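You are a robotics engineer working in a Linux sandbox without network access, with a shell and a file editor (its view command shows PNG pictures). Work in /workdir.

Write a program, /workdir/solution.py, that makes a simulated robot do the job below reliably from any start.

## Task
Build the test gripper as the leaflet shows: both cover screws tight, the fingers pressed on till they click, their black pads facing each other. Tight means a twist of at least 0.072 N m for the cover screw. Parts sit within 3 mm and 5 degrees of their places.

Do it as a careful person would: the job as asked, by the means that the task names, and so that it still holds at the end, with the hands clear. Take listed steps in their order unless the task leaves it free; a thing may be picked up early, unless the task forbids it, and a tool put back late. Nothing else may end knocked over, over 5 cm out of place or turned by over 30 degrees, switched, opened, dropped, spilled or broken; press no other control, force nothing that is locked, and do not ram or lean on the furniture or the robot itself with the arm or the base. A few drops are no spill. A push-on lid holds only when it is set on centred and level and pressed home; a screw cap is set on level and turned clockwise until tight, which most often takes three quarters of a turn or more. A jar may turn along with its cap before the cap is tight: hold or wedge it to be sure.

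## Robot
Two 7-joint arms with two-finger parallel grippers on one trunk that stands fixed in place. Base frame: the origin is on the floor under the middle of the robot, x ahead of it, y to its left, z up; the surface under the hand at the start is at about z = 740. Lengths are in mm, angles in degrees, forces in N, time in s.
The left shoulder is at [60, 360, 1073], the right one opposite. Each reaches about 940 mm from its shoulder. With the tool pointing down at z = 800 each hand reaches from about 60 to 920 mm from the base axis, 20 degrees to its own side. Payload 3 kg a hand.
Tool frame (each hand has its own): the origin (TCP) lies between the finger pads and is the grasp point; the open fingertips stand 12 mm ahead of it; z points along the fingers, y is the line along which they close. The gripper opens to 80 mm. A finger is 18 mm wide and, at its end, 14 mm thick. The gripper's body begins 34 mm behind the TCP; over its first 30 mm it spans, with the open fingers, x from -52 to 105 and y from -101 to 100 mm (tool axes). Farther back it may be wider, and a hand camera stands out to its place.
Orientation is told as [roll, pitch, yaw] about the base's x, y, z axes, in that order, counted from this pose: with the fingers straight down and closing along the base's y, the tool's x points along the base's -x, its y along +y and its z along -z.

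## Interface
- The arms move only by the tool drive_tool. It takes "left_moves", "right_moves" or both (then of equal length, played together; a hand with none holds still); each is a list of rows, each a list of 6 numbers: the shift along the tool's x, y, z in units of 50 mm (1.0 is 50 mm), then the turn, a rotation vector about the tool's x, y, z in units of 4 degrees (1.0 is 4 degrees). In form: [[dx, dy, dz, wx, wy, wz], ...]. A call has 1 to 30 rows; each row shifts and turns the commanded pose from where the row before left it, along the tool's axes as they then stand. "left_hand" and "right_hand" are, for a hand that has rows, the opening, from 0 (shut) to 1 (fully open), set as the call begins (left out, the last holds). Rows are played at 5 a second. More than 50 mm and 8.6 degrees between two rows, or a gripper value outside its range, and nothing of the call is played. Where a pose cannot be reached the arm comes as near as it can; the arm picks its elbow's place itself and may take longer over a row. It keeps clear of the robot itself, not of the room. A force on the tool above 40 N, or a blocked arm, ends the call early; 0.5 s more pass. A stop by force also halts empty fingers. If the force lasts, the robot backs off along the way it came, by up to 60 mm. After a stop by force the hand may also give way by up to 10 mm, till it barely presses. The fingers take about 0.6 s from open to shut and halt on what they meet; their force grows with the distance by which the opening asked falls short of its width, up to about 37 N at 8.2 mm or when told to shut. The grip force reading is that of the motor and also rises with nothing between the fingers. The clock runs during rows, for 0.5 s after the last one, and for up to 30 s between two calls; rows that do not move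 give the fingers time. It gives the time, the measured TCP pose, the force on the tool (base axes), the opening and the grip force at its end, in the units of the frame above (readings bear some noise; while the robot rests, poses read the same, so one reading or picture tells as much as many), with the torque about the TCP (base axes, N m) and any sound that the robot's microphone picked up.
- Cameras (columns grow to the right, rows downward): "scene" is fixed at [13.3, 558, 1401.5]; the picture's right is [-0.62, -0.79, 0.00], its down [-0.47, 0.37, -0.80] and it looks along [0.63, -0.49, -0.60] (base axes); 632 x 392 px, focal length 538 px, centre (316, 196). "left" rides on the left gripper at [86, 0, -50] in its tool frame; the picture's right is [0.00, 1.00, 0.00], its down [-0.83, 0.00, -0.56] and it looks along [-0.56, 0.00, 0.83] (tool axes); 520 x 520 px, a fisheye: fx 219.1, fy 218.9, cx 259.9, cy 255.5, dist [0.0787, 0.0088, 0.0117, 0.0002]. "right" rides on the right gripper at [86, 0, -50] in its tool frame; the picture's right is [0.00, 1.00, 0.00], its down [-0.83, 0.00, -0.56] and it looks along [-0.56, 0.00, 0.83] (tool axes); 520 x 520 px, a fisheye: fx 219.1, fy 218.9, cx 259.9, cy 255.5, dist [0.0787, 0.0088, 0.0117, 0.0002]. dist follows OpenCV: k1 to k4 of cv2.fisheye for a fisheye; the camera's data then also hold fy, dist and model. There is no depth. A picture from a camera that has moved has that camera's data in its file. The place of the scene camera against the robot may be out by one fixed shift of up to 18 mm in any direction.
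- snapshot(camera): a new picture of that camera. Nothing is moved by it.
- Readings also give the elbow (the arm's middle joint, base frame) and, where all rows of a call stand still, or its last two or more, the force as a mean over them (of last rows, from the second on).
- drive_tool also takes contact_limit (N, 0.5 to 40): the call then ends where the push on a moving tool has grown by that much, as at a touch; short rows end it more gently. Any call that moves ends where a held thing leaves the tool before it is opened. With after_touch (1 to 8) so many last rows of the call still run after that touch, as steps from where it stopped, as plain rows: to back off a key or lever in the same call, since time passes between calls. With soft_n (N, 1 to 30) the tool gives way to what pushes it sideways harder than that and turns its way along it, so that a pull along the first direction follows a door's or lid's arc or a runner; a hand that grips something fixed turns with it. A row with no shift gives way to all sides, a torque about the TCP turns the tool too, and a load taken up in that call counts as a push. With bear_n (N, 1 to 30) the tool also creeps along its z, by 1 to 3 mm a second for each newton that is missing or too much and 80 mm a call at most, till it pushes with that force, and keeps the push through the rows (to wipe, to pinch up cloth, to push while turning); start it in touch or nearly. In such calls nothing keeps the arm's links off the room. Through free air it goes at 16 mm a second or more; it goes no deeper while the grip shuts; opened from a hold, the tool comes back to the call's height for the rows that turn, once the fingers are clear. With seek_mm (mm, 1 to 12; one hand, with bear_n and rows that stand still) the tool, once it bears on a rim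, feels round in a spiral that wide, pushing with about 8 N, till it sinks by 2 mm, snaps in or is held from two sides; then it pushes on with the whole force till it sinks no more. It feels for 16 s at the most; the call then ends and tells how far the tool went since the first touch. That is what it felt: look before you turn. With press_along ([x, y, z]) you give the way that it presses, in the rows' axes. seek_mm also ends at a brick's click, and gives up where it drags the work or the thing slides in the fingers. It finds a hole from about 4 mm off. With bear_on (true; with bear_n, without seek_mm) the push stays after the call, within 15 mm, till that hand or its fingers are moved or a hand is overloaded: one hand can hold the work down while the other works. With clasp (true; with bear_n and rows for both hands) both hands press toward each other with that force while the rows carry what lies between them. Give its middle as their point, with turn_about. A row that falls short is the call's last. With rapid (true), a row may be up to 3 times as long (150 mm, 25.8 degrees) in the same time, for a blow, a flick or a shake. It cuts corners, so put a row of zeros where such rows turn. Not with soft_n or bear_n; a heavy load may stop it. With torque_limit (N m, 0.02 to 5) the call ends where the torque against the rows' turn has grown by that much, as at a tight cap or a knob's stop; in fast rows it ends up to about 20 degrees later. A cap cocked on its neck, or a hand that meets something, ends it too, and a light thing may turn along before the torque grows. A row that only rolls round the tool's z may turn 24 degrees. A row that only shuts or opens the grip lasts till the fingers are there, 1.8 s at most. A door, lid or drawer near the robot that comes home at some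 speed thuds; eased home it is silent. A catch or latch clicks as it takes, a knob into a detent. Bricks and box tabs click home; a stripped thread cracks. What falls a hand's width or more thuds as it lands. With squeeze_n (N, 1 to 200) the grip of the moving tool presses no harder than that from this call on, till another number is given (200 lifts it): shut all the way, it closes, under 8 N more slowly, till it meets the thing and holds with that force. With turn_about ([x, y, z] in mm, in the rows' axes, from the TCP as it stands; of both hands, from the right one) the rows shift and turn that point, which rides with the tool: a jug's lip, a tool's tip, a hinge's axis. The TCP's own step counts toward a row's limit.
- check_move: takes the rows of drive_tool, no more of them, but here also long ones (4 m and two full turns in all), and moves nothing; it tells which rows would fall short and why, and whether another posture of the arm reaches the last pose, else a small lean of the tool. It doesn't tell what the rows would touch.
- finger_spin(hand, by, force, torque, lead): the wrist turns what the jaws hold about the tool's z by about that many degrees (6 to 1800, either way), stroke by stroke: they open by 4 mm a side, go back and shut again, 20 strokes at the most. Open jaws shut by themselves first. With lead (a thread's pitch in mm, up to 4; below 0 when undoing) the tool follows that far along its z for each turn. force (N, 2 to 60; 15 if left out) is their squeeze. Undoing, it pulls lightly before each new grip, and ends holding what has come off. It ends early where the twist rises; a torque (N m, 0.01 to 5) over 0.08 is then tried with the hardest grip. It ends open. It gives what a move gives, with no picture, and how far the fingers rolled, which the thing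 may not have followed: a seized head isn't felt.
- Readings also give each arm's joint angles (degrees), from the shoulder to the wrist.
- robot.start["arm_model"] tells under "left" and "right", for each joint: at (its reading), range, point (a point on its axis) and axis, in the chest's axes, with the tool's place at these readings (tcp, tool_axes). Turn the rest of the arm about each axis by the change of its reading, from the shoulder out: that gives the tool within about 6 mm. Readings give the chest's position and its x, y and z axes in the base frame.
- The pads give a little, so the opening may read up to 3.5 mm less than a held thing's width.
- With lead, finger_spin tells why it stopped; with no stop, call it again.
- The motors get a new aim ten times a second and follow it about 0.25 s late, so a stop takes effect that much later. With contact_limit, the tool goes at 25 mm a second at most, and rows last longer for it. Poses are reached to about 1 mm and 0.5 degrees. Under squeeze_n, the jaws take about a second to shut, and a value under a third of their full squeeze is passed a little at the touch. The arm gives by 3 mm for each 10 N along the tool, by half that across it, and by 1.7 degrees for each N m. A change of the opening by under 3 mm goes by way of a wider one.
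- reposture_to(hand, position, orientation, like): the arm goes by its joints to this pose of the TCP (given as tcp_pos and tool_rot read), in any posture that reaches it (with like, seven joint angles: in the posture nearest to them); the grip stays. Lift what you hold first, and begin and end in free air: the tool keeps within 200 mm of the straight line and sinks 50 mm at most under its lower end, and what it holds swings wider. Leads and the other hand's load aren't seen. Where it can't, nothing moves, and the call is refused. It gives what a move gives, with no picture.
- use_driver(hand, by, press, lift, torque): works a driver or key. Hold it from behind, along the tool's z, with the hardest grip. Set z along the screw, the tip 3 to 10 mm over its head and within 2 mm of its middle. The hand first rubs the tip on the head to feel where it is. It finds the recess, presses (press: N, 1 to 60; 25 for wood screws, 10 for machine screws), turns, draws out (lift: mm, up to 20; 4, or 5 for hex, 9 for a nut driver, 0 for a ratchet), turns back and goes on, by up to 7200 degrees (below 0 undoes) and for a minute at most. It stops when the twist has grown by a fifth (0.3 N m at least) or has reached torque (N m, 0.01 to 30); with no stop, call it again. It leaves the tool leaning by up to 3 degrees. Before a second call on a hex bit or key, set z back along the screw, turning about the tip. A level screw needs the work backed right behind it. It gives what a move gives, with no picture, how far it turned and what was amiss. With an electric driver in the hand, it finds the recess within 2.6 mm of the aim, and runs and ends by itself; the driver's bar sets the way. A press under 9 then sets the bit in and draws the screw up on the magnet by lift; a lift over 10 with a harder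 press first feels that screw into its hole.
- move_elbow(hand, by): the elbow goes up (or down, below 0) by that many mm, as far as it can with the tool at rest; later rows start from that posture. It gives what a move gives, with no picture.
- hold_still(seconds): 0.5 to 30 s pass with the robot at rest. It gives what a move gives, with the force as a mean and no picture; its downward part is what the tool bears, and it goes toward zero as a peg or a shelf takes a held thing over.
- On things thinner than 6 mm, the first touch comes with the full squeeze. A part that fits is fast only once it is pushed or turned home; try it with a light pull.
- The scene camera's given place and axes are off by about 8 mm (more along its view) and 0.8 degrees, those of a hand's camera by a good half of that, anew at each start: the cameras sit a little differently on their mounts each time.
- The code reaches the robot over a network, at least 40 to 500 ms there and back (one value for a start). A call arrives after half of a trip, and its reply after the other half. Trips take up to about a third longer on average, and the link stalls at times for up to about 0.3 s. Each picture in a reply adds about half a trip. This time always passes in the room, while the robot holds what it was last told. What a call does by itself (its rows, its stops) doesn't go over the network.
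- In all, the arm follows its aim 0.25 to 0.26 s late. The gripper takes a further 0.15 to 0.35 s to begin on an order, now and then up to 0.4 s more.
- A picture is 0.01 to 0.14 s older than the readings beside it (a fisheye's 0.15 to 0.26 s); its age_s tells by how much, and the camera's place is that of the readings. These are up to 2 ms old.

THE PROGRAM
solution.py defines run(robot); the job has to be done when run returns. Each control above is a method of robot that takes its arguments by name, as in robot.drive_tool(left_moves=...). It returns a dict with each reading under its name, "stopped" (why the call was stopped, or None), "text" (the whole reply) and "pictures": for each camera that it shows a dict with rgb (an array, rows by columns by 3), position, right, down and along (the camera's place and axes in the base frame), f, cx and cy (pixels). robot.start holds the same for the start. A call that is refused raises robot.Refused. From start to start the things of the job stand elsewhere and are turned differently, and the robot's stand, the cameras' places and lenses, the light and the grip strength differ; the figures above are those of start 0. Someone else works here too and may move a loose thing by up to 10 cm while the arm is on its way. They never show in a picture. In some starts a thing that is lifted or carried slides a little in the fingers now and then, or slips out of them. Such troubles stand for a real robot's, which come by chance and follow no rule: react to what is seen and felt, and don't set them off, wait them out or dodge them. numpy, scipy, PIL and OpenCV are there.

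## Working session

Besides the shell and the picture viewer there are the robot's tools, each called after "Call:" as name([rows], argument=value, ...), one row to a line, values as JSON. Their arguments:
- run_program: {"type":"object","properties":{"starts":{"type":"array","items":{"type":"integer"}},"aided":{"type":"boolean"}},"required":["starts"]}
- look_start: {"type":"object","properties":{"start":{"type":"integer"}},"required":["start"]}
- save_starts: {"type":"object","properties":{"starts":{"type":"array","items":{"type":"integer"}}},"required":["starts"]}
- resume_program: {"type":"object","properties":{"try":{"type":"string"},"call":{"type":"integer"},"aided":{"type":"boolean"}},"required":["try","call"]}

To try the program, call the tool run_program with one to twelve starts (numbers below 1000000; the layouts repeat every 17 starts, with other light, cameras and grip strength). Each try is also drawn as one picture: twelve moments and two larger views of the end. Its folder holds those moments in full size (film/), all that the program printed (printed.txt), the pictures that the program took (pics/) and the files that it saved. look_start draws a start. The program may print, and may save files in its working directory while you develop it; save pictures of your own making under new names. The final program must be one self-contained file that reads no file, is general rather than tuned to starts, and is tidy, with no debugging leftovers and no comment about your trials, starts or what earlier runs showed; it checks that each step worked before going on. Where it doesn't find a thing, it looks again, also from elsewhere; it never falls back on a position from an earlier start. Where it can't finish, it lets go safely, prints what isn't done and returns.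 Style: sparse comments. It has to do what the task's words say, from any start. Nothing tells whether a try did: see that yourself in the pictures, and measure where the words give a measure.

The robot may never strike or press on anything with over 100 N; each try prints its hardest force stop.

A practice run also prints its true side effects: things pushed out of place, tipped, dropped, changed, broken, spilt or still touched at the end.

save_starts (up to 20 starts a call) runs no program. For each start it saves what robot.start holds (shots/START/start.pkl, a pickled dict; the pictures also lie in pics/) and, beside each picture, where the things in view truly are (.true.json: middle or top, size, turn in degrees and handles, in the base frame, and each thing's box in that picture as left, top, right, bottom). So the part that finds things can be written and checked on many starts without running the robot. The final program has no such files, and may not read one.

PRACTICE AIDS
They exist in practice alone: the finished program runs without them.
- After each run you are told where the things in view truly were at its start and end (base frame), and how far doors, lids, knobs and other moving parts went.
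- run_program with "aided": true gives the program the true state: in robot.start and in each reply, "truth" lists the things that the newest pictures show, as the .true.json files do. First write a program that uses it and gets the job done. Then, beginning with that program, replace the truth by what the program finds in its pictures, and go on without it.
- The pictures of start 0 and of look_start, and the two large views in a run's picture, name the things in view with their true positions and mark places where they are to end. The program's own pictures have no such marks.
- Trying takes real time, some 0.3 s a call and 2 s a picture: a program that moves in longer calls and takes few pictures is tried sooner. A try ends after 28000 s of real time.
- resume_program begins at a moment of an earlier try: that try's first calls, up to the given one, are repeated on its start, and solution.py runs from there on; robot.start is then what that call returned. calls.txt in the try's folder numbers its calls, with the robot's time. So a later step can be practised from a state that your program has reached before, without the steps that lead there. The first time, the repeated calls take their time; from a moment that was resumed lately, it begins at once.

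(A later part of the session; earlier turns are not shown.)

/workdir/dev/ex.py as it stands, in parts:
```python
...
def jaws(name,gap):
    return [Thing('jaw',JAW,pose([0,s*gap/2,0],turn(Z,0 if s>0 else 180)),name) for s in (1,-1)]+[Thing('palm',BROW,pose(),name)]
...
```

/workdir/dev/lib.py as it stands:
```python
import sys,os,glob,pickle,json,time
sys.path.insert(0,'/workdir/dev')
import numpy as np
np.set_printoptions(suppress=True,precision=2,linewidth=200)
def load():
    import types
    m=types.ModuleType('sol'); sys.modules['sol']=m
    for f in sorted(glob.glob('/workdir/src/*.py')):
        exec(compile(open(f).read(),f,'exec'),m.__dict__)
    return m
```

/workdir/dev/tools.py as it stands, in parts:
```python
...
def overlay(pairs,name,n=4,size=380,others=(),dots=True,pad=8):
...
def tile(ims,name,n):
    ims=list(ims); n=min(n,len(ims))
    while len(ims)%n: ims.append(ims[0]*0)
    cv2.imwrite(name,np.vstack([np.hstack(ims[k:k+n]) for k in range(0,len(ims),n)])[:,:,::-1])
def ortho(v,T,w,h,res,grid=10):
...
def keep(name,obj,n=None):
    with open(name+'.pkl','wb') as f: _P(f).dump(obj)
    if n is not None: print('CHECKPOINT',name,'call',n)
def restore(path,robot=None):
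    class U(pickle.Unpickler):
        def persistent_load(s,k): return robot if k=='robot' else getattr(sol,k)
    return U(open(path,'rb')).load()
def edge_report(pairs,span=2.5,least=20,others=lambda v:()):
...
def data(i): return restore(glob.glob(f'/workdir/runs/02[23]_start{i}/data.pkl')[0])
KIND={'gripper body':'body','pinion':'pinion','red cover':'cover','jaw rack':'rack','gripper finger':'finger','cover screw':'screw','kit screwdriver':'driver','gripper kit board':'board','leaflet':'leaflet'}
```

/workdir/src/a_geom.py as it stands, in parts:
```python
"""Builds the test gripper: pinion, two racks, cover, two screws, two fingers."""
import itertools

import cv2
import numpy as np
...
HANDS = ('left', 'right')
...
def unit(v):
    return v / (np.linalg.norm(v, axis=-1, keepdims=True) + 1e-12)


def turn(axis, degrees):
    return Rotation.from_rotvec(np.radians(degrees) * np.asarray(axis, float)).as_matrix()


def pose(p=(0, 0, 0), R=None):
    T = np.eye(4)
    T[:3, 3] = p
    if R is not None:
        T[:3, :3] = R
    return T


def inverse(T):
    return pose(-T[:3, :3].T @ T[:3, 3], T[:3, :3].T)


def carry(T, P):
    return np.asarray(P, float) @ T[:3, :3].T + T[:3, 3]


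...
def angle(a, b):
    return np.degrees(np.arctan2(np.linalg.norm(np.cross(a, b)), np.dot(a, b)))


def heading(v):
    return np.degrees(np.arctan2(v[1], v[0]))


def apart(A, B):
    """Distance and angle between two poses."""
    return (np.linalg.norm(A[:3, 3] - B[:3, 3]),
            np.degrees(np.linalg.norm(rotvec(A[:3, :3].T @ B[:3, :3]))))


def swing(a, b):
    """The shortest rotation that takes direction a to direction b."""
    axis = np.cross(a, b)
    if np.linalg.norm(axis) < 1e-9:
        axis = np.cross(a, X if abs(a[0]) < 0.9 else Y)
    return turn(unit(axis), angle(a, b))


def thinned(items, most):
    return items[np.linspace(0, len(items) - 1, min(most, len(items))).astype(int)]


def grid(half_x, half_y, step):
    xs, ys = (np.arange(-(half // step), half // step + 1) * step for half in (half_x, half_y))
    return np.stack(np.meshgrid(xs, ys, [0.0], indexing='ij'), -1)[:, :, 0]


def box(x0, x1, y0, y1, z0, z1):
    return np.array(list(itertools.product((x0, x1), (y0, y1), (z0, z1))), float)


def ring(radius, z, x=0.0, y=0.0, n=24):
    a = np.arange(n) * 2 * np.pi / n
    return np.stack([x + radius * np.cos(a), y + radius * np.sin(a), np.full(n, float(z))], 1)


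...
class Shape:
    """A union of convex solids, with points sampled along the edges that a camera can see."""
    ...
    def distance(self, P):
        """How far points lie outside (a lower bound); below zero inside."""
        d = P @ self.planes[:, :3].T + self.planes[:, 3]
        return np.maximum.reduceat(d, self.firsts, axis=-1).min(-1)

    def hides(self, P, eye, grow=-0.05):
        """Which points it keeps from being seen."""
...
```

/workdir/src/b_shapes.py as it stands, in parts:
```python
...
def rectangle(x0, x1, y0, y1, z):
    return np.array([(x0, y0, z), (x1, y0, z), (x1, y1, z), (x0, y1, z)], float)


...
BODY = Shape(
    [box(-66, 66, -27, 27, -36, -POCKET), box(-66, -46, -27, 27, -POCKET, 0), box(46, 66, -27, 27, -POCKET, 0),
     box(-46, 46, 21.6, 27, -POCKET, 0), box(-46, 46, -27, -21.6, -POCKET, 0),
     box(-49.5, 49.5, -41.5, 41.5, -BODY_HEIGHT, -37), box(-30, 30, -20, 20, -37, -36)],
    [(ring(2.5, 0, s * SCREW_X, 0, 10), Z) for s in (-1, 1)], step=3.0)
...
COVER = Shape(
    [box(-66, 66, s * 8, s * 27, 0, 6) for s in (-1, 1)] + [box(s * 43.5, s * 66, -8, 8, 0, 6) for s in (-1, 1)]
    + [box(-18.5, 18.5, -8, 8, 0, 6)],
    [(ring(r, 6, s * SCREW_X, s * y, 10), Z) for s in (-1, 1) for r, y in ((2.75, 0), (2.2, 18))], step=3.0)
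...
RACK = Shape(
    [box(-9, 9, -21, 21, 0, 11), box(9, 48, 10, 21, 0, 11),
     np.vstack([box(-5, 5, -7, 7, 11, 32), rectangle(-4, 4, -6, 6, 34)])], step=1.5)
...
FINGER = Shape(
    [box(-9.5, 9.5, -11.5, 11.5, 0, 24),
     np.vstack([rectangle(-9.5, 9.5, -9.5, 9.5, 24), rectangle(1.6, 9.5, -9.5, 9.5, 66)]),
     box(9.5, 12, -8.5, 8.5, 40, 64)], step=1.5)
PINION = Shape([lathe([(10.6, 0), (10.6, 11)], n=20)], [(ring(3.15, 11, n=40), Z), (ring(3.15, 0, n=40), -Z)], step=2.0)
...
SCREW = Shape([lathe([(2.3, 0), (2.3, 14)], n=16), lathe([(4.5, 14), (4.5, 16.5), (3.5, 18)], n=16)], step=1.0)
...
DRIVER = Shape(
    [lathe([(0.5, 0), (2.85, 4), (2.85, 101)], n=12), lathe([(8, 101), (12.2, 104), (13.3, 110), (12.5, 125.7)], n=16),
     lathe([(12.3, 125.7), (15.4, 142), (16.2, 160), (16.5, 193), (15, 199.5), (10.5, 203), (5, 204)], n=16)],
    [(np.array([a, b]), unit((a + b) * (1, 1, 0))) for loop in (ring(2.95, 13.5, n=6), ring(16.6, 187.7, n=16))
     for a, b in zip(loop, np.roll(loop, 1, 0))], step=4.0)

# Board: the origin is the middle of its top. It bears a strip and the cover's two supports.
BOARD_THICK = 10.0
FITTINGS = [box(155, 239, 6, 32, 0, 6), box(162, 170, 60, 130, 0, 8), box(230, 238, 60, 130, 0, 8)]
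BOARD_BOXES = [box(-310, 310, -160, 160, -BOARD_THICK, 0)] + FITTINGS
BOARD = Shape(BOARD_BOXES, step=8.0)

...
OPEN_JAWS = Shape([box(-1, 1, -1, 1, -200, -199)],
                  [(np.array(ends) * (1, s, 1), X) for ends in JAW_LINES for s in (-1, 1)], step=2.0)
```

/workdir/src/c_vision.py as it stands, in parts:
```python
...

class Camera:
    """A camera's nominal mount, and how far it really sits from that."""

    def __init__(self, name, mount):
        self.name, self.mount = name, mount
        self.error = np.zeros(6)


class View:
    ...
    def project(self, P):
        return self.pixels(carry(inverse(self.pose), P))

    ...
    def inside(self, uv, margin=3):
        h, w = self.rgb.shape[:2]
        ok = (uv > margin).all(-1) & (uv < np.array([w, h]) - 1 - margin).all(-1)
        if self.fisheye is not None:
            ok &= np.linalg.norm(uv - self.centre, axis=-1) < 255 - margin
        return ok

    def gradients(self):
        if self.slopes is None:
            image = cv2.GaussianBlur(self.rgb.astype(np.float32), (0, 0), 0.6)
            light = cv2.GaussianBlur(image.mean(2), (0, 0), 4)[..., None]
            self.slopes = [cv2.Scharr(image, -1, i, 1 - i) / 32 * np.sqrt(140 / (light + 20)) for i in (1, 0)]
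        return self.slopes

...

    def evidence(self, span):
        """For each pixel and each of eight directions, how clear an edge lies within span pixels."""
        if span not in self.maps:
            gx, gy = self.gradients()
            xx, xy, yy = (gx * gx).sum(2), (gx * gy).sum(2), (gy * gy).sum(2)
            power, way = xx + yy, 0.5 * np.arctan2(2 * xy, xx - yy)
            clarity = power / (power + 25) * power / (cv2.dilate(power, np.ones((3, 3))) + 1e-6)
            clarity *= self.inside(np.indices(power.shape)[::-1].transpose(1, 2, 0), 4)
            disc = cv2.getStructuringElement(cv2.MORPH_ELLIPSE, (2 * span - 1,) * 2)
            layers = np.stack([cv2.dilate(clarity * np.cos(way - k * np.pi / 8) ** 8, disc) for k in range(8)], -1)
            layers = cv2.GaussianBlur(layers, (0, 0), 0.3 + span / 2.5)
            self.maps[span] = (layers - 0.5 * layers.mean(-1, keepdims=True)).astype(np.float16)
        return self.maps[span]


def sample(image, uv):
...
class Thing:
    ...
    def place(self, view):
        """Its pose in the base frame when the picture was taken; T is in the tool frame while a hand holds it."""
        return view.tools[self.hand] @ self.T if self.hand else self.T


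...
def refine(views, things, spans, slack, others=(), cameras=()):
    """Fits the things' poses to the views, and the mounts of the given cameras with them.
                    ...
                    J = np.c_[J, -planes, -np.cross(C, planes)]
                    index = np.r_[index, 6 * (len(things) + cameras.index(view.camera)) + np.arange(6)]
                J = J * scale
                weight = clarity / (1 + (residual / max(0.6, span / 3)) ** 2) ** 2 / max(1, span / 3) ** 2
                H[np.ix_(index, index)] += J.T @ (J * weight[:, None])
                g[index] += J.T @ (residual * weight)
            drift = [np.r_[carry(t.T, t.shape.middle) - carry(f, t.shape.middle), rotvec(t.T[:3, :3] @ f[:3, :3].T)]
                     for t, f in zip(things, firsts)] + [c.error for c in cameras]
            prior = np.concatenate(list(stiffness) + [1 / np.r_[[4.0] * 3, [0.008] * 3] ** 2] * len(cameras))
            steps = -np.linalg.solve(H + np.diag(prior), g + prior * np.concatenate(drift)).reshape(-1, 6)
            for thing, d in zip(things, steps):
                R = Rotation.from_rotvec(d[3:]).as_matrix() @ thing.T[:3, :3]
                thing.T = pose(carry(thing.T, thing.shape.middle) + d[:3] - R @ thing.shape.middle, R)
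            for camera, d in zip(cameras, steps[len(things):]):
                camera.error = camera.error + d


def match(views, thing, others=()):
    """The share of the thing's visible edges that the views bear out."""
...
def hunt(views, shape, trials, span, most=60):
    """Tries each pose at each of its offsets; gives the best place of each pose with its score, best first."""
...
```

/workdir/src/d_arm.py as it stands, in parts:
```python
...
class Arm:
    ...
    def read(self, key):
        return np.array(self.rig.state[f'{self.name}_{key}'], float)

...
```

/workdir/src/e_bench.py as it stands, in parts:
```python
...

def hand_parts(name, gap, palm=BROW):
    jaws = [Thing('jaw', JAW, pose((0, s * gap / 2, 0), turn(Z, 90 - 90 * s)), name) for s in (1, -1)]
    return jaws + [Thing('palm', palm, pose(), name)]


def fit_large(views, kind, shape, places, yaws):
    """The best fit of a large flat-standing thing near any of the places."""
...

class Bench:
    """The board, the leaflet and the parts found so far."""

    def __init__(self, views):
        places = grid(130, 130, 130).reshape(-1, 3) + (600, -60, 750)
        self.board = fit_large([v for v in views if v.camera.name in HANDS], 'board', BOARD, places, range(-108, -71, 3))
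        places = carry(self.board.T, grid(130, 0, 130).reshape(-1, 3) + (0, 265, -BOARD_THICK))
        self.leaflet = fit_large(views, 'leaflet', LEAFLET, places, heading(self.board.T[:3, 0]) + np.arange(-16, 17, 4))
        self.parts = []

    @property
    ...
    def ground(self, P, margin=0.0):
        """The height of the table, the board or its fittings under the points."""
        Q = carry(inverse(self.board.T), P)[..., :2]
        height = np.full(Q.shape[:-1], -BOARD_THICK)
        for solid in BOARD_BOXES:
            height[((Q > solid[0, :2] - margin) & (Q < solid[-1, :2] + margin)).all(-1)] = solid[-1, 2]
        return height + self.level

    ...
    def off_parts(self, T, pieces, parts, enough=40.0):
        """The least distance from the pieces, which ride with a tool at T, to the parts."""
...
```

View /tmp/a.png

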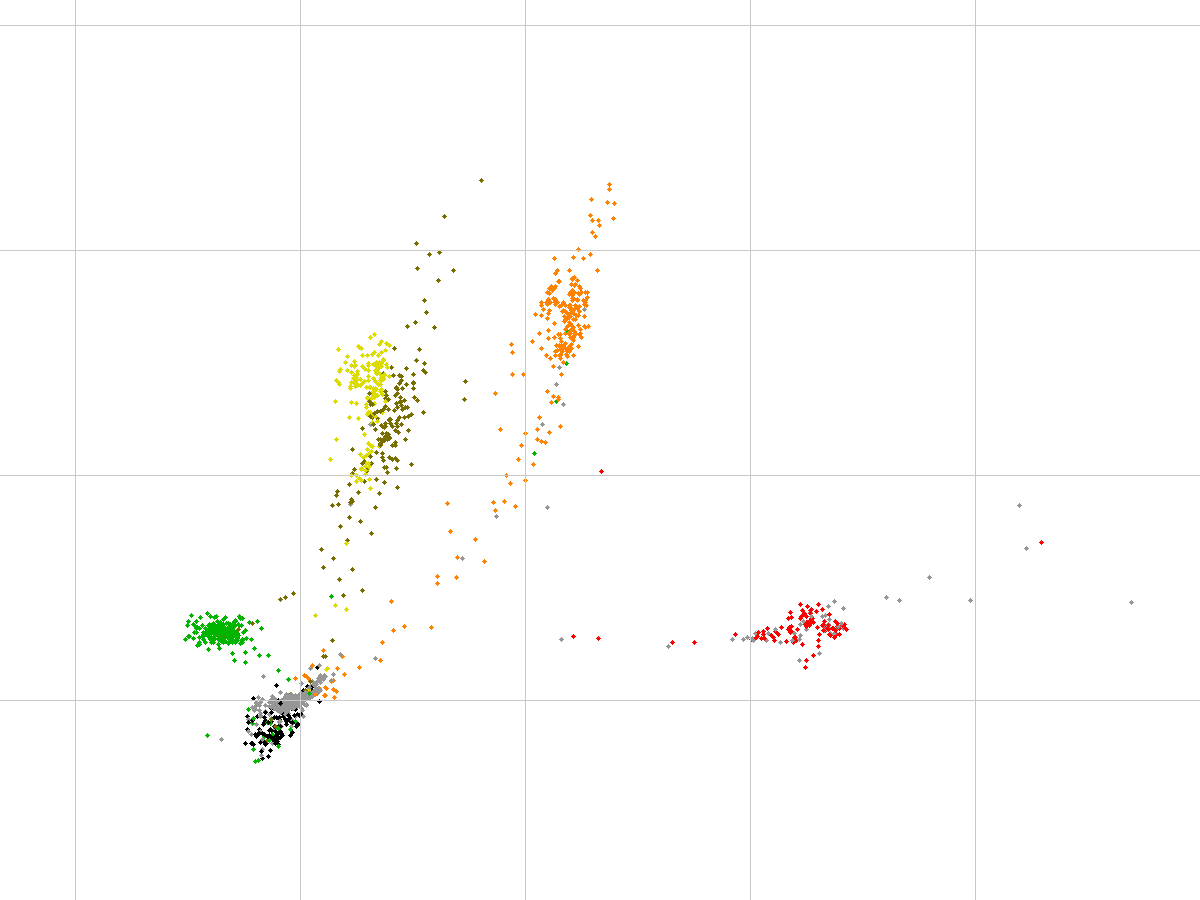

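```bash
cd /workdir && cat > /tmp/t.py <<'E'
import sys; sys.path.insert(0,'/workdir/dev')
from tools import *
for name,S in (('rack',RACK),('finger',FINGER),('screw',SCREW),('driver',DRIVER)):
    lo,hi=S.corners.min(0),S.corners.max(0); P=np.random.rand(200000,3)*(hi-lo)+lo; com=P[S.distance(P)<0].mean(0)
    h=ConvexHull(S.corners); print(name,com); seen=[]
    for eq in np.unique(h.equations.round(4),axis=0):
        q=com-eq[:3]*(eq[:3]@com+eq[3]); d=h.equations[:,:3]@q+h.equations[:,3]
        if d.max()<.02 and not(name in('screw','driver') and any(abs(eq[2]-s)<.01 for s in seen)): seen.append(eq[2]); print('  ',eq[:3],'h %.1f'%-(eq[:3]@com+eq[3]))
E
python /tmp/t.py
```

```text
rack [8.41 4.47 8.81]
   [-1. -0. -0.] h 17.4
   [-0.98  0.    0.19] h 17.5
   [-0. -1.  0.] h 25.5
   [-0. -0. -1.] h 8.8
   [0.   0.84 0.55] h 15.0
   [-0.  1. -0.] h 16.5
   [ 0.46 -0.    0.89] h 20.3
   [ 0.52 -0.66  0.54] h 18.3
   [ 0.62 -0.78  0.  ] h 20.3
finger [ 1.64 -0.01 28.34]
   [-0.97  0.    0.26] h 9.7
   [-0.   -1.    0.05] h 11.3
   [ 0.  0. -1.] h 28.3
   [-0.  0.  1.] h 37.7
   [0.   1.   0.05] h 11.3
   [ 1.    0.   -0.06] h 9.6
screw [ 0.01 -0.01 11.47]
   [-0.97 -0.19 -0.15] h 4.0
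   [ 0. -0. -1.] h 11.5
   [ 0. -0.  1.] h 6.5
driver [ -0.01  -0.01 153.4 ]
   [-0.98 -0.19 -0.04] h 15.6
   [-0.18 -0.04  0.98] h 50.7
   [-0.  0. -1.] h 153.4
   [ 0. -0.  1.] h 50.6
```

```bash
cd /workdir && python - <<'E'
p='src/b_shapes.py'; s=open(p).read()
s=s.replace("[box(-9.5, 9.5, -11.5, 11.5, 0, 24),","[box(-9.5, 9.5, -11.2, 11.2, 0, 24),")
s=s.replace('''# Board: the origin''','''# rests: the sides on which a part can lie, the usual one first. spins: how often it repeats about its z.
# mark: the point of it that stands out in its colour, and reach: how far from there that may seem to be.
Kind = namedtuple('Kind', 'shape count colour rests spins mark reach')
KINDS = {
    'body': Kind(BODY, 1, 'dark', [-Z], 2, (0, 0, -15), 32),
    'cover': Kind(COVER, 1, 'red', [-Z], 2, (0, 0, 3), 32),
    'screwdriver': Kind(DRIVER, 1, 'yellow', [(-1, 0, -0.05)], 1, (0, 0, 113), 16),
    'finger': Kind(FINGER, 2, 'orange', [-Z, -X, Y, -Y, (1, 0, -0.06), (-1, 0, 0.26)], 1, (0, 0, 16), 21),
    'pinion': Kind(PINION, 1, 'yellow', [-Z, -X], 24, (0, 0, 6), 10),
    'rack': Kind(RACK, 2, 'steel', [-Z, -X, (0, 0.84, 0.55), Y, -Y, (0.46, 0, 0.89)], 1, (12, 4, 8), 30),
    'screw': Kind(SCREW, 2, 'steel', [-Z, (-1, 0, -0.15), Z], 24, (0, 0, 11), 9),
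}

# Board: the origin''')
open(p,'w').write(s)
p='src/a_geom.py'; s=open(p).read()
s=s.replace("import itertools\n","import itertools\nfrom collections import namedtuple\n")
open(p,'w').write(s)

p='src/c_vision.py'; s=open(p).read()
s=s.replace('''        self.error = np.zeros(6)
''','''        self.error, self.grey = np.zeros(6), np.full(3, 130.0)
''')
s=s.replace('''    def evidence(self, span):''','''    def tensor(self):
        gx, gy = self.gradients()
        return (gx * gx).sum(2), (gx * gy).sum(2), (gy * gy).sum(2)

    def corners(self):
        xx, xy, yy = (cv2.GaussianBlur(t, (0, 0), 2.0) for t in self.tensor())
        least = np.maximum((xx + yy) / 2 - np.hypot((xx - yy) / 2, xy) - 0.05 * (xx + yy), 0)
        return least / (least + 8)

    def likeness(self, uv, colour):
        """How much the pixels look like the colour, judged against the grey of the board."""
        shade = np.log((sample(self.rgb, uv) + 6.0) / self.camera.grey)
        a, b = shade[..., 0] - shade[..., 1], shade[..., 1] - shade[..., 2]
        if colour in HUES:
            off = np.abs(np.degrees(np.arctan2(b, a)) - HUES[colour])
            return np.clip(np.hypot(a, b) * 4 - 1, 0, 1) * np.clip((15 - off) / 6, 0, 1)
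        plain = np.clip((0.3 - np.hypot(a, b)) * 7, 0, 1)
        return plain * np.clip(-0.8 - 2.5 * shade.mean(-1), 0, 1) if colour == 'dark' else plain

    def evidence(self, span):''')
s=s.replace('''            gx, gy = self.gradients()
            xx, xy, yy = (gx * gx).sum(2), (gx * gy).sum(2), (gy * gy).sum(2)
            power''','''            xx, xy, yy = self.tensor()
            power''')
s=s.replace('''class Camera:''','''HUES = {'red': 10, 'orange': 53, 'yellow': 76}


class Camera:''')
open(p,'w').write(s)
E
cat >> src/e_bench.py <<'E'

    def blockers(self, view, skip=None):
        own = hand_parts(view.camera.name, view.gaps[view.camera.name]) if view.camera.name in HANDS else []
        return own + [p for p in self.parts if p is not skip]

    def tune(self, views):
        """Fits the board, the known parts and the cameras to the pictures, and takes each camera's grey."""
        cameras = list({v.camera.name: v.camera for v in views}.values())
        things = [self.board] + [p for p in self.parts if p.shape.radius > 60]
        slack = [(10, 10, 3, 0.01, 0.01, 2)] + [(3, 3, 2, 2, 2, 3)] * (len(things) - 1)
        refine(views, things, [6, 4, 3, 2], slack, self.parts, cameras)
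        refine(views, [self.leaflet], [6, 4, 3], (10, 10, 3, 0.01, 0.01, 3))
        P = carry(self.board.T, grid(290, 140, 20).reshape(-1, 3))
        for camera in cameras:
            seen = [(v, v.project(P)) for v in views if v.camera is camera]
            camera.grey = np.median(np.vstack([sample(v.rgb, uv[v.inside(uv)]) for v, uv in seen]), 0) + 6.0

    def seeds(self, views, kind):
        """Spots that look like the kind from all sides and that nothing known accounts for, likeliest first."""
        step, size = 4.0, min(kind.shape.radius, 70) / 4
        cells = carry(self.board.T, grid(440, 280, step))
        P = cells.reshape(-1, 3)
        P[:, 2] = self.ground(P) + min(kind.shape.radius / 2.5, 25) + 5
        total, weight = np.zeros(len(P)), np.zeros(len(P))
        for view in views:
            eye, uv = view.pose[:3, 3], view.project(P)
            near = np.flatnonzero(view.inside(uv, 6) & (np.linalg.norm(P - eye, axis=1) < 480))
            beyond, shown = P[near] + 60 * unit(P[near] - eye), np.ones(len(near), bool)
            for other in self.blockers(view) + [self.leaflet, Thing('fittings', FITTED, self.board.T)]:
                back = inverse(other.place(view))
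                shown &= ~other.shape.hides(carry(back, beyond), carry(back, eye), 1.0 if other.hand else 4.0)
            near = near[shown]
            like = view.likeness(uv[near], kind.colour)
            if kind.colour == 'steel':
                like = like * sample(view.corners(), uv[near])
            closeness = (250 / np.linalg.norm(P[near] - eye, axis=1)) ** 2
            total[near] += closeness * np.sqrt(like)
            weight[near] += closeness
        heat = ndimage.gaussian_filter(((total / (weight + 0.4)) ** 2).reshape(cells.shape[:2]), size / step)
        peaks = np.flatnonzero((heat == ndimage.maximum_filter(heat, int(4 * size / step) + 2)) & (heat > 0.02))
        return P[peaks[np.argsort(-heat.flat[peaks])]]

    def trials(self, kind, spot, reach, rests):
        """The ways in which a part of the kind could rest near the spot."""
        shape, around = kind.shape, ring(kind.shape.radius * 0.8 + reach / 2, 0)
        downhill = -(around * self.ground(spot + around)[:, None]).sum(0)
        slopes = [0] if np.linalg.norm(downhill) < 1 else np.degrees(np.arctan(np.r_[0, 5, 10] / shape.radius))
        offsets = grid(reach, reach, np.clip(shape.radius / 10, 1.5, 4)).reshape(-1, 3)
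        for rest, slope in itertools.product(rests, slopes):
            upright = abs(rest[2]) == 1
            span = 360 / kind.spins if upright else 360
            for yaw in np.arange(0, span, np.clip(500 / shape.radius, 6, 20)):
                R = turn(unit(np.cross(Z, downhill)), slope) @ turn(Z, yaw) @ swing(unit(np.array(rest)), -Z)
                T = pose(spot - R @ kind.mark, R)
                feet = carry(T, shape.skin)
                feet = thinned(feet[feet[:, 2] < feet[:, 2].min() + 11], 60)
                lift = (self.ground(feet + offsets[:, None]) - feet[:, 2]) if len(slopes) > 1 else self.ground(feet[None]) - feet[:, 2]
                yield T, offsets + lift.max(1)[:, None] * Z

    def lies_flat(self, thing):
        return angle(thing.T[:3, 2], Z) < 3 and np.ptp(self.ground(carry(thing.T, thing.shape.corners), 1.0)) == 0

    def fit(self, views, thing, others):
        """Fits the part closely and rates it by its edges and its colour."""
        refine(views, [thing], [4, 3, 2], (6, 6, 3, 8, 8, 10), others)
        if self.lies_flat(thing):
            thing.T[:3, :3] = turn(Z, heading(thing.T[:3, 0]))
            refine(views, [thing], [2, 2], (3, 3, 1, 0.2, 0.2, 5), others)
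        P = carry(thing.T, thing.shape.middle + 0.8 * (thinned(thing.shape.skin, 80) - thing.shape.middle))
        tint = np.mean([v.likeness(v.project(P), KINDS[thing.kind].colour).mean() for v in views])
        return match(views, thing, others) * min(1.0, 0.4 + 1.5 * tint)

    def locate(self, views, name, spot, reach, skip=None):
        """The part that best explains what the pictures show near the spot, and how well it does."""
        kind = KINDS[name]
        others = [p for p in self.parts if p is not skip]
        found = []
        for rests, doubt in ((kind.rests[:1], 0.0), (kind.rests[1:], 0.05)):
            tried = []
            for _, T in hunt(views, kind.shape, self.trials(kind, spot, reach, rests), 2):
                if len(tried) < 4 and all(differ(kind, T, other) for other in tried):
                    tried.append(T)
                    thing = Thing(name, kind.shape, T)
                    rating = self.fit(views, thing, others + hand_parts(views[0].camera.name, 80)) - doubt
                    if self.off_parts(np.eye(4), [thing], others) > -2:
                        found.append((rating, thing))
        return max(found, key=lambda item: item[0], default=(0.0, None))

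    def discover(self, views):
        """Adds the missing parts that the pictures show."""
        for name, kind in KINDS.items():
            missing = kind.count - sum(p.kind == name for p in self.parts)
            if not missing:
                continue
            found = []
            for spot in self.seeds(views, kind)[:missing + (6 if kind.colour == 'steel' else 2)]:
                if all(np.linalg.norm(carry(t.T, kind.mark) - spot) > kind.reach or r < 0.45 for r, t in found if t):
                    found.append(self.locate(self.best_views(views, spot), name, spot, kind.reach))
            self.log[name] = [(round(r, 2), carry(t.T, t.shape.middle).round()) for r, t in found if t]
            for rating, thing in sorted(found, key=lambda item: -item[0]):
                if missing and rating > 0.25 and self.off_parts(np.eye(4), [thing], self.parts) > -2:
                    self.parts.append(thing)
                    missing -= 1

    def best_views(self, views, spot):
        def handicap(view):
            eye = view.pose[:3, 3]
            P = spot + ring(8, 4, n=6)
            hidden = ~view.inside(view.project(P), 12)
            for other in self.blockers(view):
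                back = inverse(other.place(view))
                hidden |= other.shape.hides(carry(back, P), carry(back, eye))
            return np.linalg.norm(eye - spot) + 400 * hidden.mean()
        return sorted(views, key=handicap)[:3]
E
python - <<'E'
p='/workdir/src/e_bench.py'; s=open(p).read()
s=s.replace('''class Bench:''','''def differ(kind, A, B):
    """Whether two poses of a part look different."""
    if np.linalg.norm(carry(A, kind.shape.middle) - carry(B, kind.shape.middle)) > 5:
        return True
    return min(apart(A @ pose(R=turn(Z, 360 * k / kind.spins)), B)[1] for k in range(kind.spins)) > 25


class Bench:''')
s=s.replace("        self.parts = []\n","        self.parts, self.log = [], {}\n")
open(p,'w').write(s)
p='/workdir/src/b_shapes.py'; s=open(p).read()
s=s.replace("BOARD = Shape(BOARD_BOXES, step=8.0)","BOARD, FITTED = Shape(BOARD_BOXES, step=8.0), Shape(FITTINGS, step=8.0)")
open(p,'w').write(s)
E
cat > dev/t_find.py <<'E'
from tools import *
def compare(p,truth):
    c=carry(p.T,p.shape.middle)+(p.T[:3,2]*2.7 if p.kind=='body' else 0); k='driver' if p.kind=='screwdriver' else p.kind
    t=min((t for t in truth if KIND[t['name']]==k),key=lambda t:np.linalg.norm(c-t['centre']))
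    sp=KINDS[p.kind].spins; dy=(heading(p.T[:3,0])-t['yaw']+180/sp)%(360/sp)-180/sp if sp<9 else 0
    if k=='driver': dy=(heading(-p.T[:3,2])-t['yaw']+180)%360-180
    tilt=angle(p.T[:3,2],Z); return c-t['centre'],dy,tilt,t['tilt']
if __name__=='__main__':
  for i in map(int,sys.argv[1:]):
    d=data(i); t0=time.time(); b=Bench(d['start']); vs=d['survey']; b.tune(vs); t1=time.time(); b.discover(vs)
    bt=[t for t in d['truth'] if 'board' in t['name']][0]
    print('== %d'%i,'board',(b.board.T[:3,3]-bt['centre']-[0,0,1]).round(1),'n',len(b.parts),'t %.1f %.1f'%(t1-t0,time.time()-t1),' '.join(k[:3]+str([r for r,_ in l]).replace(' ','') for k,l in b.log.items()))
    for p in b.parts:
        e,dy,tilt,tt=compare(p,d['truth'])
        if np.linalg.norm(e)>3.5 or (abs(dy)>6 and tt<45) or (abs(tilt-tt)>6 and p.kind!='screwdriver'): print('    ',p.kind,carry(p.T,p.shape.middle).round(),'err',e.round(1),'dyaw %.0f tilt %.0f true %s'%(dy,tilt,tt))
    keep(f'/tmp/bench{i}',(b,[v.camera.error for v in d['start']],[v.camera.grey for v in d['start']]))
E
cd dev; export OMP_NUM_THREADS=1 OPENBLAS_NUM_THREADS=1; (python t_find.py 0 1 2 > /tmp/o1 2>&1 & python t_find.py 3 4 13 > /tmp/o2 2>&1; wait); cat /tmp/o1 /tmp/o2
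```

```text
== 0 board [-0.4 -5.1 -0.2] n 9 t 1.3 33.0 bod[0.2,0.15,0.22] cov[0.74] scr[np.float64(0.13),np.float64(0.47),np.float64(0.1)] fin[0.56,0.55,np.float64(0.22),np.float64(0.23)] pin[0.63,np.float64(0.11),np.float64(0.13)] rac[0.48,0.45,0.43,0.48,0.27,0.1,0.29,0.24] scr[0.5,0.45,0.53,0.23,0.4,0.42,0.23]
     finger [642. 310. 776.] err [-3.2 -4.4  2.8] dyaw -3 tilt 0 true 0
     finger [632.  63. 786.] err [-2.2 -3.7  2.9] dyaw -1 tilt 0 true 0
     pinion [695.  41. 759.] err [-3.4 -3.7  4.3] dyaw 0 tilt 10 true 0
     rack [472. 295. 764.] err [-4.7 -4.3  1.1] dyaw -1 tilt 11 true 13
     rack [638. 130. 767.] err [-2.7 -3.5  0.4] dyaw 1 tilt 0 true 0
     screw [394. 231. 761.] err [-141.7  176.5    1.6] dyaw 0 tilt 5 true 0
     screw [398. 202. 758.] err [-138.3  147.1   -0.6] dyaw 0 tilt 26 true 0
Traceback (most recent call last):
  File "/workdir/dev/t_find.py", line 16, in <module>
    keep(f'/tmp/bench{i}',(b,[v.camera.error for v in d['start']],[v.camera.grey for v in d['start']]))
                                                                   ^^^^^^^^^^^^^
AttributeError: 'Camera' object has no attribute 'grey'
== 3 board [ 0.5  0.3 -2. ] n 10 t 1.3 34.5 bod[0.17,0.16,0.58] cov[0.72] scr[np.float64(0.16),np.float64(0.53),np.float64(0.06)] fin[0.53,0.64,0.33,np.float64(0.16)] pin[0.86] rac[0.58,0.62,0.66,0.31,0.46,0.12,0.22,0.21] scr[0.55,0.54,0.54,0.62,0.64,0.31,0.37,0.28]
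     rack [377. 132. 773.] err [-296.6    7.5    5.7] dyaw -12 tilt 82 true 0
Traceback (most recent call last):
  File "/workdir/dev/t_find.py", line 16, in <module>
    keep(f'/tmp/bench{i}',(b,[v.camera.error for v in d['start']],[v.camera.grey for v in d['start']]))
                                                                   ^^^^^^^^^^^^^
AttributeError: 'Camera' object has no attribute 'grey'
```

```bash
cd /workdir && cat >> dev/tools.py <<'E'
Camera.grey=np.full(3,130.)
E
cat > /tmp/t.py <<'E'
import sys; sys.path.insert(0,'/workdir/dev')
from tools import *
ims=[];O=[]
for i in (0,3,8,11):
    d=data(i); vs=d['survey']; b=Bench(d['start'])
    for name in HANDS:
        v=[v for v in vs if v.camera.name==name][:2]; 
        off=(grid(10,10,1)[:,:,None]+np.arange(-9,10,1.5)[:,None]*Z).reshape(-1,3); t0=time.time()
        T=v[0].told; sc,F=hunt(v[:1],OPEN_JAWS,[(v[0].tools[name],off@T[:3,:3].T)],2,120)[0]
        v[0].camera.error=np.r_[(v[0].tools[name][:3,3]-F[:3,3])@T[:3,:3],0,0,0]; print(i,name,'%.2f'%sc,v[0].camera.error[:3],time.time()-t0)
    b.tune(vs); print(b.board.T[:3,3],[t['centre'] for t in d['truth'] if 'board' in t['name']])
    cs=[v.camera for v in d['start'] if v.camera.name!='scene']; print([np.r_[c.error[:3],np.degrees(c.error[3:])] for c in cs])
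    ims.append(ortho([v for v in vs if v.camera.name=='left'][0],b.board.T@pose([-240,-130,0]),160,80,.33))
    O+=[(vs[0],Thing('j',OPEN_JAWS,np.eye(4),vs[0].camera.name))]
tile(ims,'/tmp/a.png',2); overlay(O[:2],'/tmp/b.png',2,700)
E
python /tmp/t.py
```

```text
0 left 0.41 [3.  0.  7.5] 0.22242236137390137
0 right 0.52 [ 1.  1. -6.] 0.21573448181152344
[544.76 -33.11 750.07] [[545.0, -30.0, 749.0]]
[array([ 0.76,  0.63, -5.43, -0.14,  0.29,  0.1 ]), array([ 3.43, -0.01,  7.77, -0.14,  0.43,  0.61])]
3 left 0.50 [-0. -4.  0.] 0.2162790298461914
3 right 0.47 [-0.   1.  -7.5] 0.22183966636657715
[ 531.2  -104.16  746.48] [[531.0, -104.0, 749.0]]
[array([-0.54,  1.42, -7.36,  0.36,  0.12, -0.09]), array([ 1.03, -3.17,  0.09,  0.27, -0.48, -0.13])]
8 left 0.38 [-1.  5. -9.] 0.22856783866882324
8 right 0.55 [ 1.   1.  -1.5] 0.21752429008483887
[545.88 -82.77 746.68] [[545.0, -80.0, 749.0]]
[array([ 2.94,  1.78, -1.39,  0.53, -0.56,  0.52]), array([  0.58,   5.31, -10.34,   0.36,  -0.47,   0.21])]
11 left 0.53 [ 1. -1. -9.] 0.22576260566711426
11 right 0.52 [-1.  1.  9.] 0.2167055606842041
[607.11 -66.4  750.23] [[609.0, -65.0, 749.0]]
[array([ 0.38,  1.68,  8.85,  0.37, -0.28,  0.54]), array([ 1.1 , -0.94, -8.63, -0.2 , -0.29, -0.07])]
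```

View /tmp/a.png

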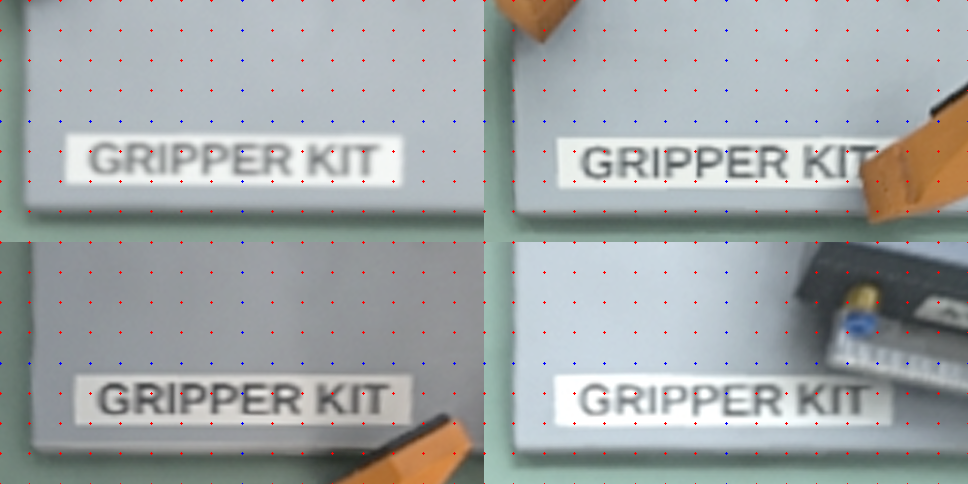

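```bash
cd /workdir && python - <<'E'
p='src/b_shapes.py'; s=open(p).read()
s=s.replace("BOARD, FITTED = Shape(BOARD_BOXES, step=8.0), Shape(FITTINGS, step=8.0)",
"LABEL = Shape([box(-296, -184, -151, -135, -1, 0)], step=50.0)\nBOARD, FITTED = Shape(BOARD_BOXES, [(rectangle(-296, -184, -151, -135, 0), Z)], step=8.0), Shape(FITTINGS, step=8.0)")
open(p,'w').write(s)
p='src/c_vision.py'; s=open(p).read()
s=s.replace("1 / np.r_[[4.0] * 3, [0.008] * 3] ** 2","1 / np.r_[3, 3, 7, [0.008] * 3] ** 2")
s+='''

def aim_by_jaws(view):
    """Finds roughly where a hand's camera sits from how it sees the open jaws."""
    tool, axes = view.tools[view.camera.name], view.told[:3, :3]
    offsets = (grid(9, 9, 1.5)[:, :, None] + np.arange(-16, 17, 2)[:, None] * Z).reshape(-1, 3)
    seen = hunt([view], OPEN_JAWS, [(tool, offsets @ axes.T)], 2, 120)[0][1]
    view.camera.error[:3] = (tool - seen)[:3, 3] @ axes
'''
open(p,'w').write(s)
p='src/e_bench.py'; s=open(p).read()
s=s.replace('''    def __init__(self, views):
        places = grid(130, 130, 130).reshape(-1, 3) + (600, -60, 750)
        self.board = fit_large([v for v in views if v.camera.name in HANDS], 'board', BOARD, places, range(-108, -71, 3))
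''','''    def __init__(self, views):
        from_hands = [v for v in views if v.camera.name in HANDS]
        for view in from_hands:
            aim_by_jaws(view)
        places = grid(130, 130, 130).reshape(-1, 3) + (600, -60, 750)
        self.board = fit_large(from_hands, 'board', BOARD, places, range(-108, -71, 3))
''')
s=s.replace("def seeds(self, views, kind):","def seeds(self, views, kind, known):")
s=s.replace("self.blockers(view) + [self.leaflet, Thing('fittings', FITTED, self.board.T)]:","self.blockers(view) + known:")
s=s.replace('''        heat = ndimage.gaussian_filter(((total / (weight + 0.4)) ** 2).reshape(cells.shape[:2]), size / step)
''','''        agreed = ((total / (weight + 0.4)) ** 2).reshape(cells.shape[:2])
        heat = ndimage.gaussian_filter(agreed, size / step) - ndimage.gaussian_filter(agreed, 3 * size / step)
''')
a=s.index("    def locate("); b=s.index("    def best_views")
s=s[:a]+'''    def locate(self, views, name, spot, reach, skip=None):
        """The part that best explains what the pictures show near the spot, and how well it does."""
        kind = KINDS[name]
        others = [p for p in self.parts if p is not skip]
        best = (0.0, None)
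        for rests, doubt in ((kind.rests[:1], 0.0), (kind.rests[1:], 0.05)):
            tried = []
            for _, T in hunt(views, kind.shape, self.trials(kind, spot, reach, rests), 2):
                if len(tried) < 4 and all(differ(kind, T, other) for other in tried):
                    tried.append(T)
                    thing = Thing(name, kind.shape, T)
                    rating = self.fit(views, thing, others + hand_parts(views[0].camera.name, 80)) - doubt
                    if rating > best[0] and self.off_parts(np.eye(4), [thing], others) > -2:
                        best = (rating, thing)
            if best[0] > CLEAR:
                break
        return best

    def discover(self, views, thorough=False):
        """Adds the missing parts that the pictures show."""
        known = [self.leaflet] + [Thing('board', shape, self.board.T) for shape in (FITTED, LABEL) if not thorough]
        for name, kind in KINDS.items():
            missing = kind.count - sum(p.kind == name for p in self.parts)
            found = []
            for spot in self.seeds(views, kind, known)[:missing + 4] if missing else ():
                clear = [thing for rating, thing in found if rating > CLEAR]
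                if len(clear) < missing and all(np.linalg.norm(carry(t.T, kind.mark) - spot) > kind.reach for t in clear):
                    found.append(self.locate(self.best_views(views, spot), name, spot, kind.reach))
            self.log[name] = [(round(float(r), 2), carry(t.T, t.shape.middle).round()) for r, t in found if t]
            for rating, thing in sorted(found, key=lambda item: -item[0]):
                if missing and rating > FAINT and self.off_parts(np.eye(4), [thing], self.parts) > -2:
                    self.parts.append(thing)
                    missing -= 1
            if name == 'screwdriver':
                self.tune(views)

'''+s[b:]
s=s.replace("def hand_parts(","CLEAR, FAINT = 0.45, 0.28\n\n\ndef hand_parts(")
open(p,'w').write(s)
E
cd dev; export OMP_NUM_THREADS=1 OPENBLAS_NUM_THREADS=1; (python t_find.py 0 1 2 3 4 5 6 7 8 > /tmp/o1 2>&1 & python t_find.py 9 10 11 12 13 14 15 16 > /tmp/o2 2>&1; wait); cat /tmp/o1 /tmp/o2
```

```text
== 0 board [ 0.3  0.1 -1.2] n 10 t 1.7 12.4 bod[0.5] cov[0.73] scr[0.16,0.47] fin[0.58,0.67] pin[0.85] rac[0.52,0.26,0.54] scr[0.36,0.33,0.43,0.48,0.27,0.32]
     body [666. -81. 773.] err [11.5  0.1 -0.3] dyaw 0 tilt 0 true 0
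== 1 board [ 0.5 -0.2 -1.5] n 10 t 1.5 8.5 bod[0.56] cov[0.75] scr[0.15,0.53] fin[0.72,0.68] pin[0.8] rac[0.63,0.51] scr[0.32,0.32,0.33,0.59,0.23,0.28]
     screw [422. 169. 758.] err [-265.7  256.3   -1.1] dyaw 0 tilt 32 true 0
== 2 board [ 0.5 -0.2 -1.4] n 10 t 1.4 8.8 bod[0.79] cov[0.72] scr[0.15,0.54] fin[0.74,0.49] pin[0.57] rac[0.66,0.53] scr[0.58,0.39,0.26,0.3,0.25,0.26]
     finger [733.  72. 773.] err [-21.3   2.4  22.3] dyaw 175 tilt 0 true 93
     pinion [500. 166. 750.] err [-0.1  1.   0.9] dyaw 0 tilt 84 true 90
     screw [ 613. -163.  758.] err [-50.2 -65.6  -1.4] dyaw 0 tilt 5 true 0
== 3 board [ 0.3 -0.1 -1.3] n 10 t 1.6 8.5 bod[0.69] cov[0.71] scr[0.17,0.52] fin[0.72,0.64] pin[0.87] rac[0.66,0.67] scr[0.31,0.3,0.62,0.65]
== 4 board [-0.3 -0.3 -1.2] n 10 t 1.6 7.9 bod[0.73] cov[0.74] scr[0.16,0.51] fin[0.65,0.68] pin[0.82] rac[0.6,0.59] scr[0.38,0.57,0.26,0.47]
     screw [ 793. -206.  759.] err [-0.7 -0.3 -0. ] dyaw 0 tilt 6 true 0
== 5 board [ 0.2 -0.4 -1.2] n 10 t 1.6 8.4 bod[0.7] cov[0.71] scr[0.49] fin[0.63,0.65] pin[0.8] rac[0.62,0.52] scr[0.27,0.51,0.28,0.21,0.38,0.33]
     screw [ 746. -149.  748.] err [-0.1 -7.2 -1.4] dyaw 0 tilt 50 true 0
== 6 board [ 0.  -0.9 -1.5] n 10 t 1.6 9.0 bod[0.73] cov[0.76] scr[0.55] fin[0.76,0.71] pin[0.87] rac[0.62,0.22,0.64] scr[0.32,0.33,0.24,0.52,0.6]
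== 7 board [ 0.1 -0.1 -1.3] n 10 t 1.7 9.7 bod[0.76] cov[0.72] scr[0.17,0.54] fin[0.67,0.61] pin[0.87] rac[0.64,0.37,0.6] scr[0.34,0.39,0.62,0.59]
== 8 board [-0.5 -0.  -1.2] n 10 t 1.7 8.2 bod[0.58] cov[0.74] scr[0.48] fin[0.72,0.7] pin[0.86] rac[0.63,0.62] scr[0.3,0.37,0.28,0.5,0.58]
     body [534. -15. 773.] err [-0.2 -4.7  0. ] dyaw -0 tilt 0 true 0
== 9 board [ 0.4 -0.7 -1. ] n 10 t 1.6 9.5 bod[0.67] cov[0.67] scr[0.15,0.49] fin[0.66,0.61] pin[0.82] rac[0.61,0.48] scr[0.56,0.32,0.53]
== 10 board [ 0.4  0.5 -1.3] n 10 t 1.5 7.4 bod[0.74] cov[0.75] scr[0.15,0.53] fin[0.67,0.7] pin[0.88] rac[0.59,0.67] scr[0.58,0.58]
== 11 board [-0.1  0.2 -1.2] n 10 t 1.5 10.0 bod[0.19,0.33,0.11,0.23,0.28] cov[0.75] scr[0.16,0.53] fin[0.65,0.68] pin[0.84] rac[0.63,0.63] scr[0.32,0.34,0.62,0.22,0.37,0.23]
     screw [677. 244. 759.] err [ 87.2 233.5   0.4] dyaw 0 tilt 4 true 0
== 12 board [ 0.2  0.  -1.2] n 10 t 1.5 14.0 bod[0.13,0.44,0.74] cov[0.73] scr[0.18,0.51] fin[0.67,0.63] pin[0.86] rac[0.15,0.49,0.31,0.64] scr[0.57,0.59]
== 13 board [ 0.4 -1.1 -1.5] n 10 t 1.7 10.8 bod[0.51] cov[0.71] scr[0.15,0.54] fin[0.75,0.67] pin[0.69] rac[0.64,0.53] scr[0.31,0.55,0.3,0.28,0.27,0.32]
     screw [297. 385. 748.] err [-258.7  357.5  -11.4] dyaw 0 tilt 8 true 0
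== 14 board [ 0.9 -0.3 -1.3] n 10 t 1.8 13.3 bod[0.69] cov[0.68] scr[0.13,0.45] fin[0.7,0.72] pin[0.8] rac[0.62,0.33,0.62] scr[0.34,0.32,0.31,0.57,0.3,0.26]
     screw [764. -48. 749.] err [ 0.1 -0.2  0. ] dyaw 0 tilt 8 true 0
     screw [438. 217. 747.] err [-285.5  222.5  -12.4] dyaw 0 tilt 4 true 0
== 15 board [-0.1 -0.5 -1.2] n 10 t 1.7 9.1 bod[0.14,0.74] cov[0.67] scr[0.5] fin[0.69,0.66] pin[0.76] rac[0.65,0.63] scr[0.39,0.33,0.18,0.5,0.35,0.26]
== 16 board [ 0.3 -0.2 -1.3] n 10 t 1.7 10.4 bod[0.45,0.15,0.15,0.16,0.13] cov[0.74] scr[0.15,0.52] fin[0.71,0.65] pin[0.84] rac[0.61,0.69] scr[0.33,0.5,0.55]
```

```bash
cd /workdir && sed -i 's/^        peaks = np.flatnonzero/        self.heat = heat\n        peaks = np.flatnonzero/' src/e_bench.py && cat >> dev/tools.py <<'E'
def tuned(i):
    d=data(i); b,errs,greys=restore(f'/tmp/bench{i}.pkl')
    for v,e,g in zip(d['start'],errs,greys): v.camera.error=e; v.camera.grey=g
    return d,b
E
cat > /tmp/t.py <<'E'
import sys; sys.path.insert(0,'/workdir/dev')
from tools import *
ims=[]
for i,k in ((1,'screw'),(11,'screw'),(13,'screw'),(14,'screw'),(2,'screw'),(0,'screw'),(0,'body'),(11,'body'),(16,'body')):
    d,b=tuned(i); b.parts=[p for p in b.parts if p.kind!='screw'] if k=='screw' else []
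    known=[b.leaflet]+[Thing('board',s,b.board.T) for s in (FITTED,LABEL)]
    S=b.seeds(d['survey'],KINDS[k],known); h=np.clip(b.heat/b.heat.max(),0,1).T[::-1]; m=cv2.cvtColor(cv2.resize((h*255).astype(np.uint8),None,fx=3,fy=3),cv2.COLOR_GRAY2RGB)
    px=lambda P:(lambda q:(int((q[0]+442)*.75),int((282-q[1])*.75)))(carry(inverse(b.board.T),P))
    for j,s in enumerate(S[:9]): cv2.putText(m,str(j),np.add(px(s),(8,-6)),0,.5,(255,255,0))
    for t in d['truth']:
        if KIND[t['name']] not in('board','leaflet'): cv2.circle(m,px(t['centre']),9,(255,0,0) if KIND[t['name']]==k else (0,120,255))
    cv2.putText(m,'%d %.2f'%(i,b.heat.max()),(5,15),0,.5,(0,255,0)); ims.append(m)
tile(ims,'/tmp/a.png',3)
d,b=tuned(3); b.board.T[2,3]=750; edge_report([(v,b.board) for v in d['survey']],3,30,lambda v:b.blockers(v))
E
python /tmp/t.py
```

```text
  dir [0. 1. 0.] at [-310.    0.    0.] d [ 1.28 -0.02 -0.06] n 145 w 0.60
  dir [0. 1. 0.] at [310.   0.   0.] d [-0.92 -0.02 -0.27] n 159 w 0.71
  dir [1. 0. 0.] at [   0. -160.  -10.] d [-0.02  1.67  0.41] n 226 w 0.61
  dir [1. 0. 0.] at [   0. -160.    0.] d [ 0.   -0.03  0.08] n 214 w 0.63
  dir [1. 0. 0.] at [0. 6. 6.] d [-0.01  1.31  2.04] n 46 w 0.71
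  dir [1. 0. 0.] at [ 0. 32.  6.] d [-0.   -0.56  1.7 ] n 52 w 0.62
  dir [1. 0. 0.] at [  0. 160.   0.] d [-0.04 -1.72 -0.15] n 431 w 0.62
```

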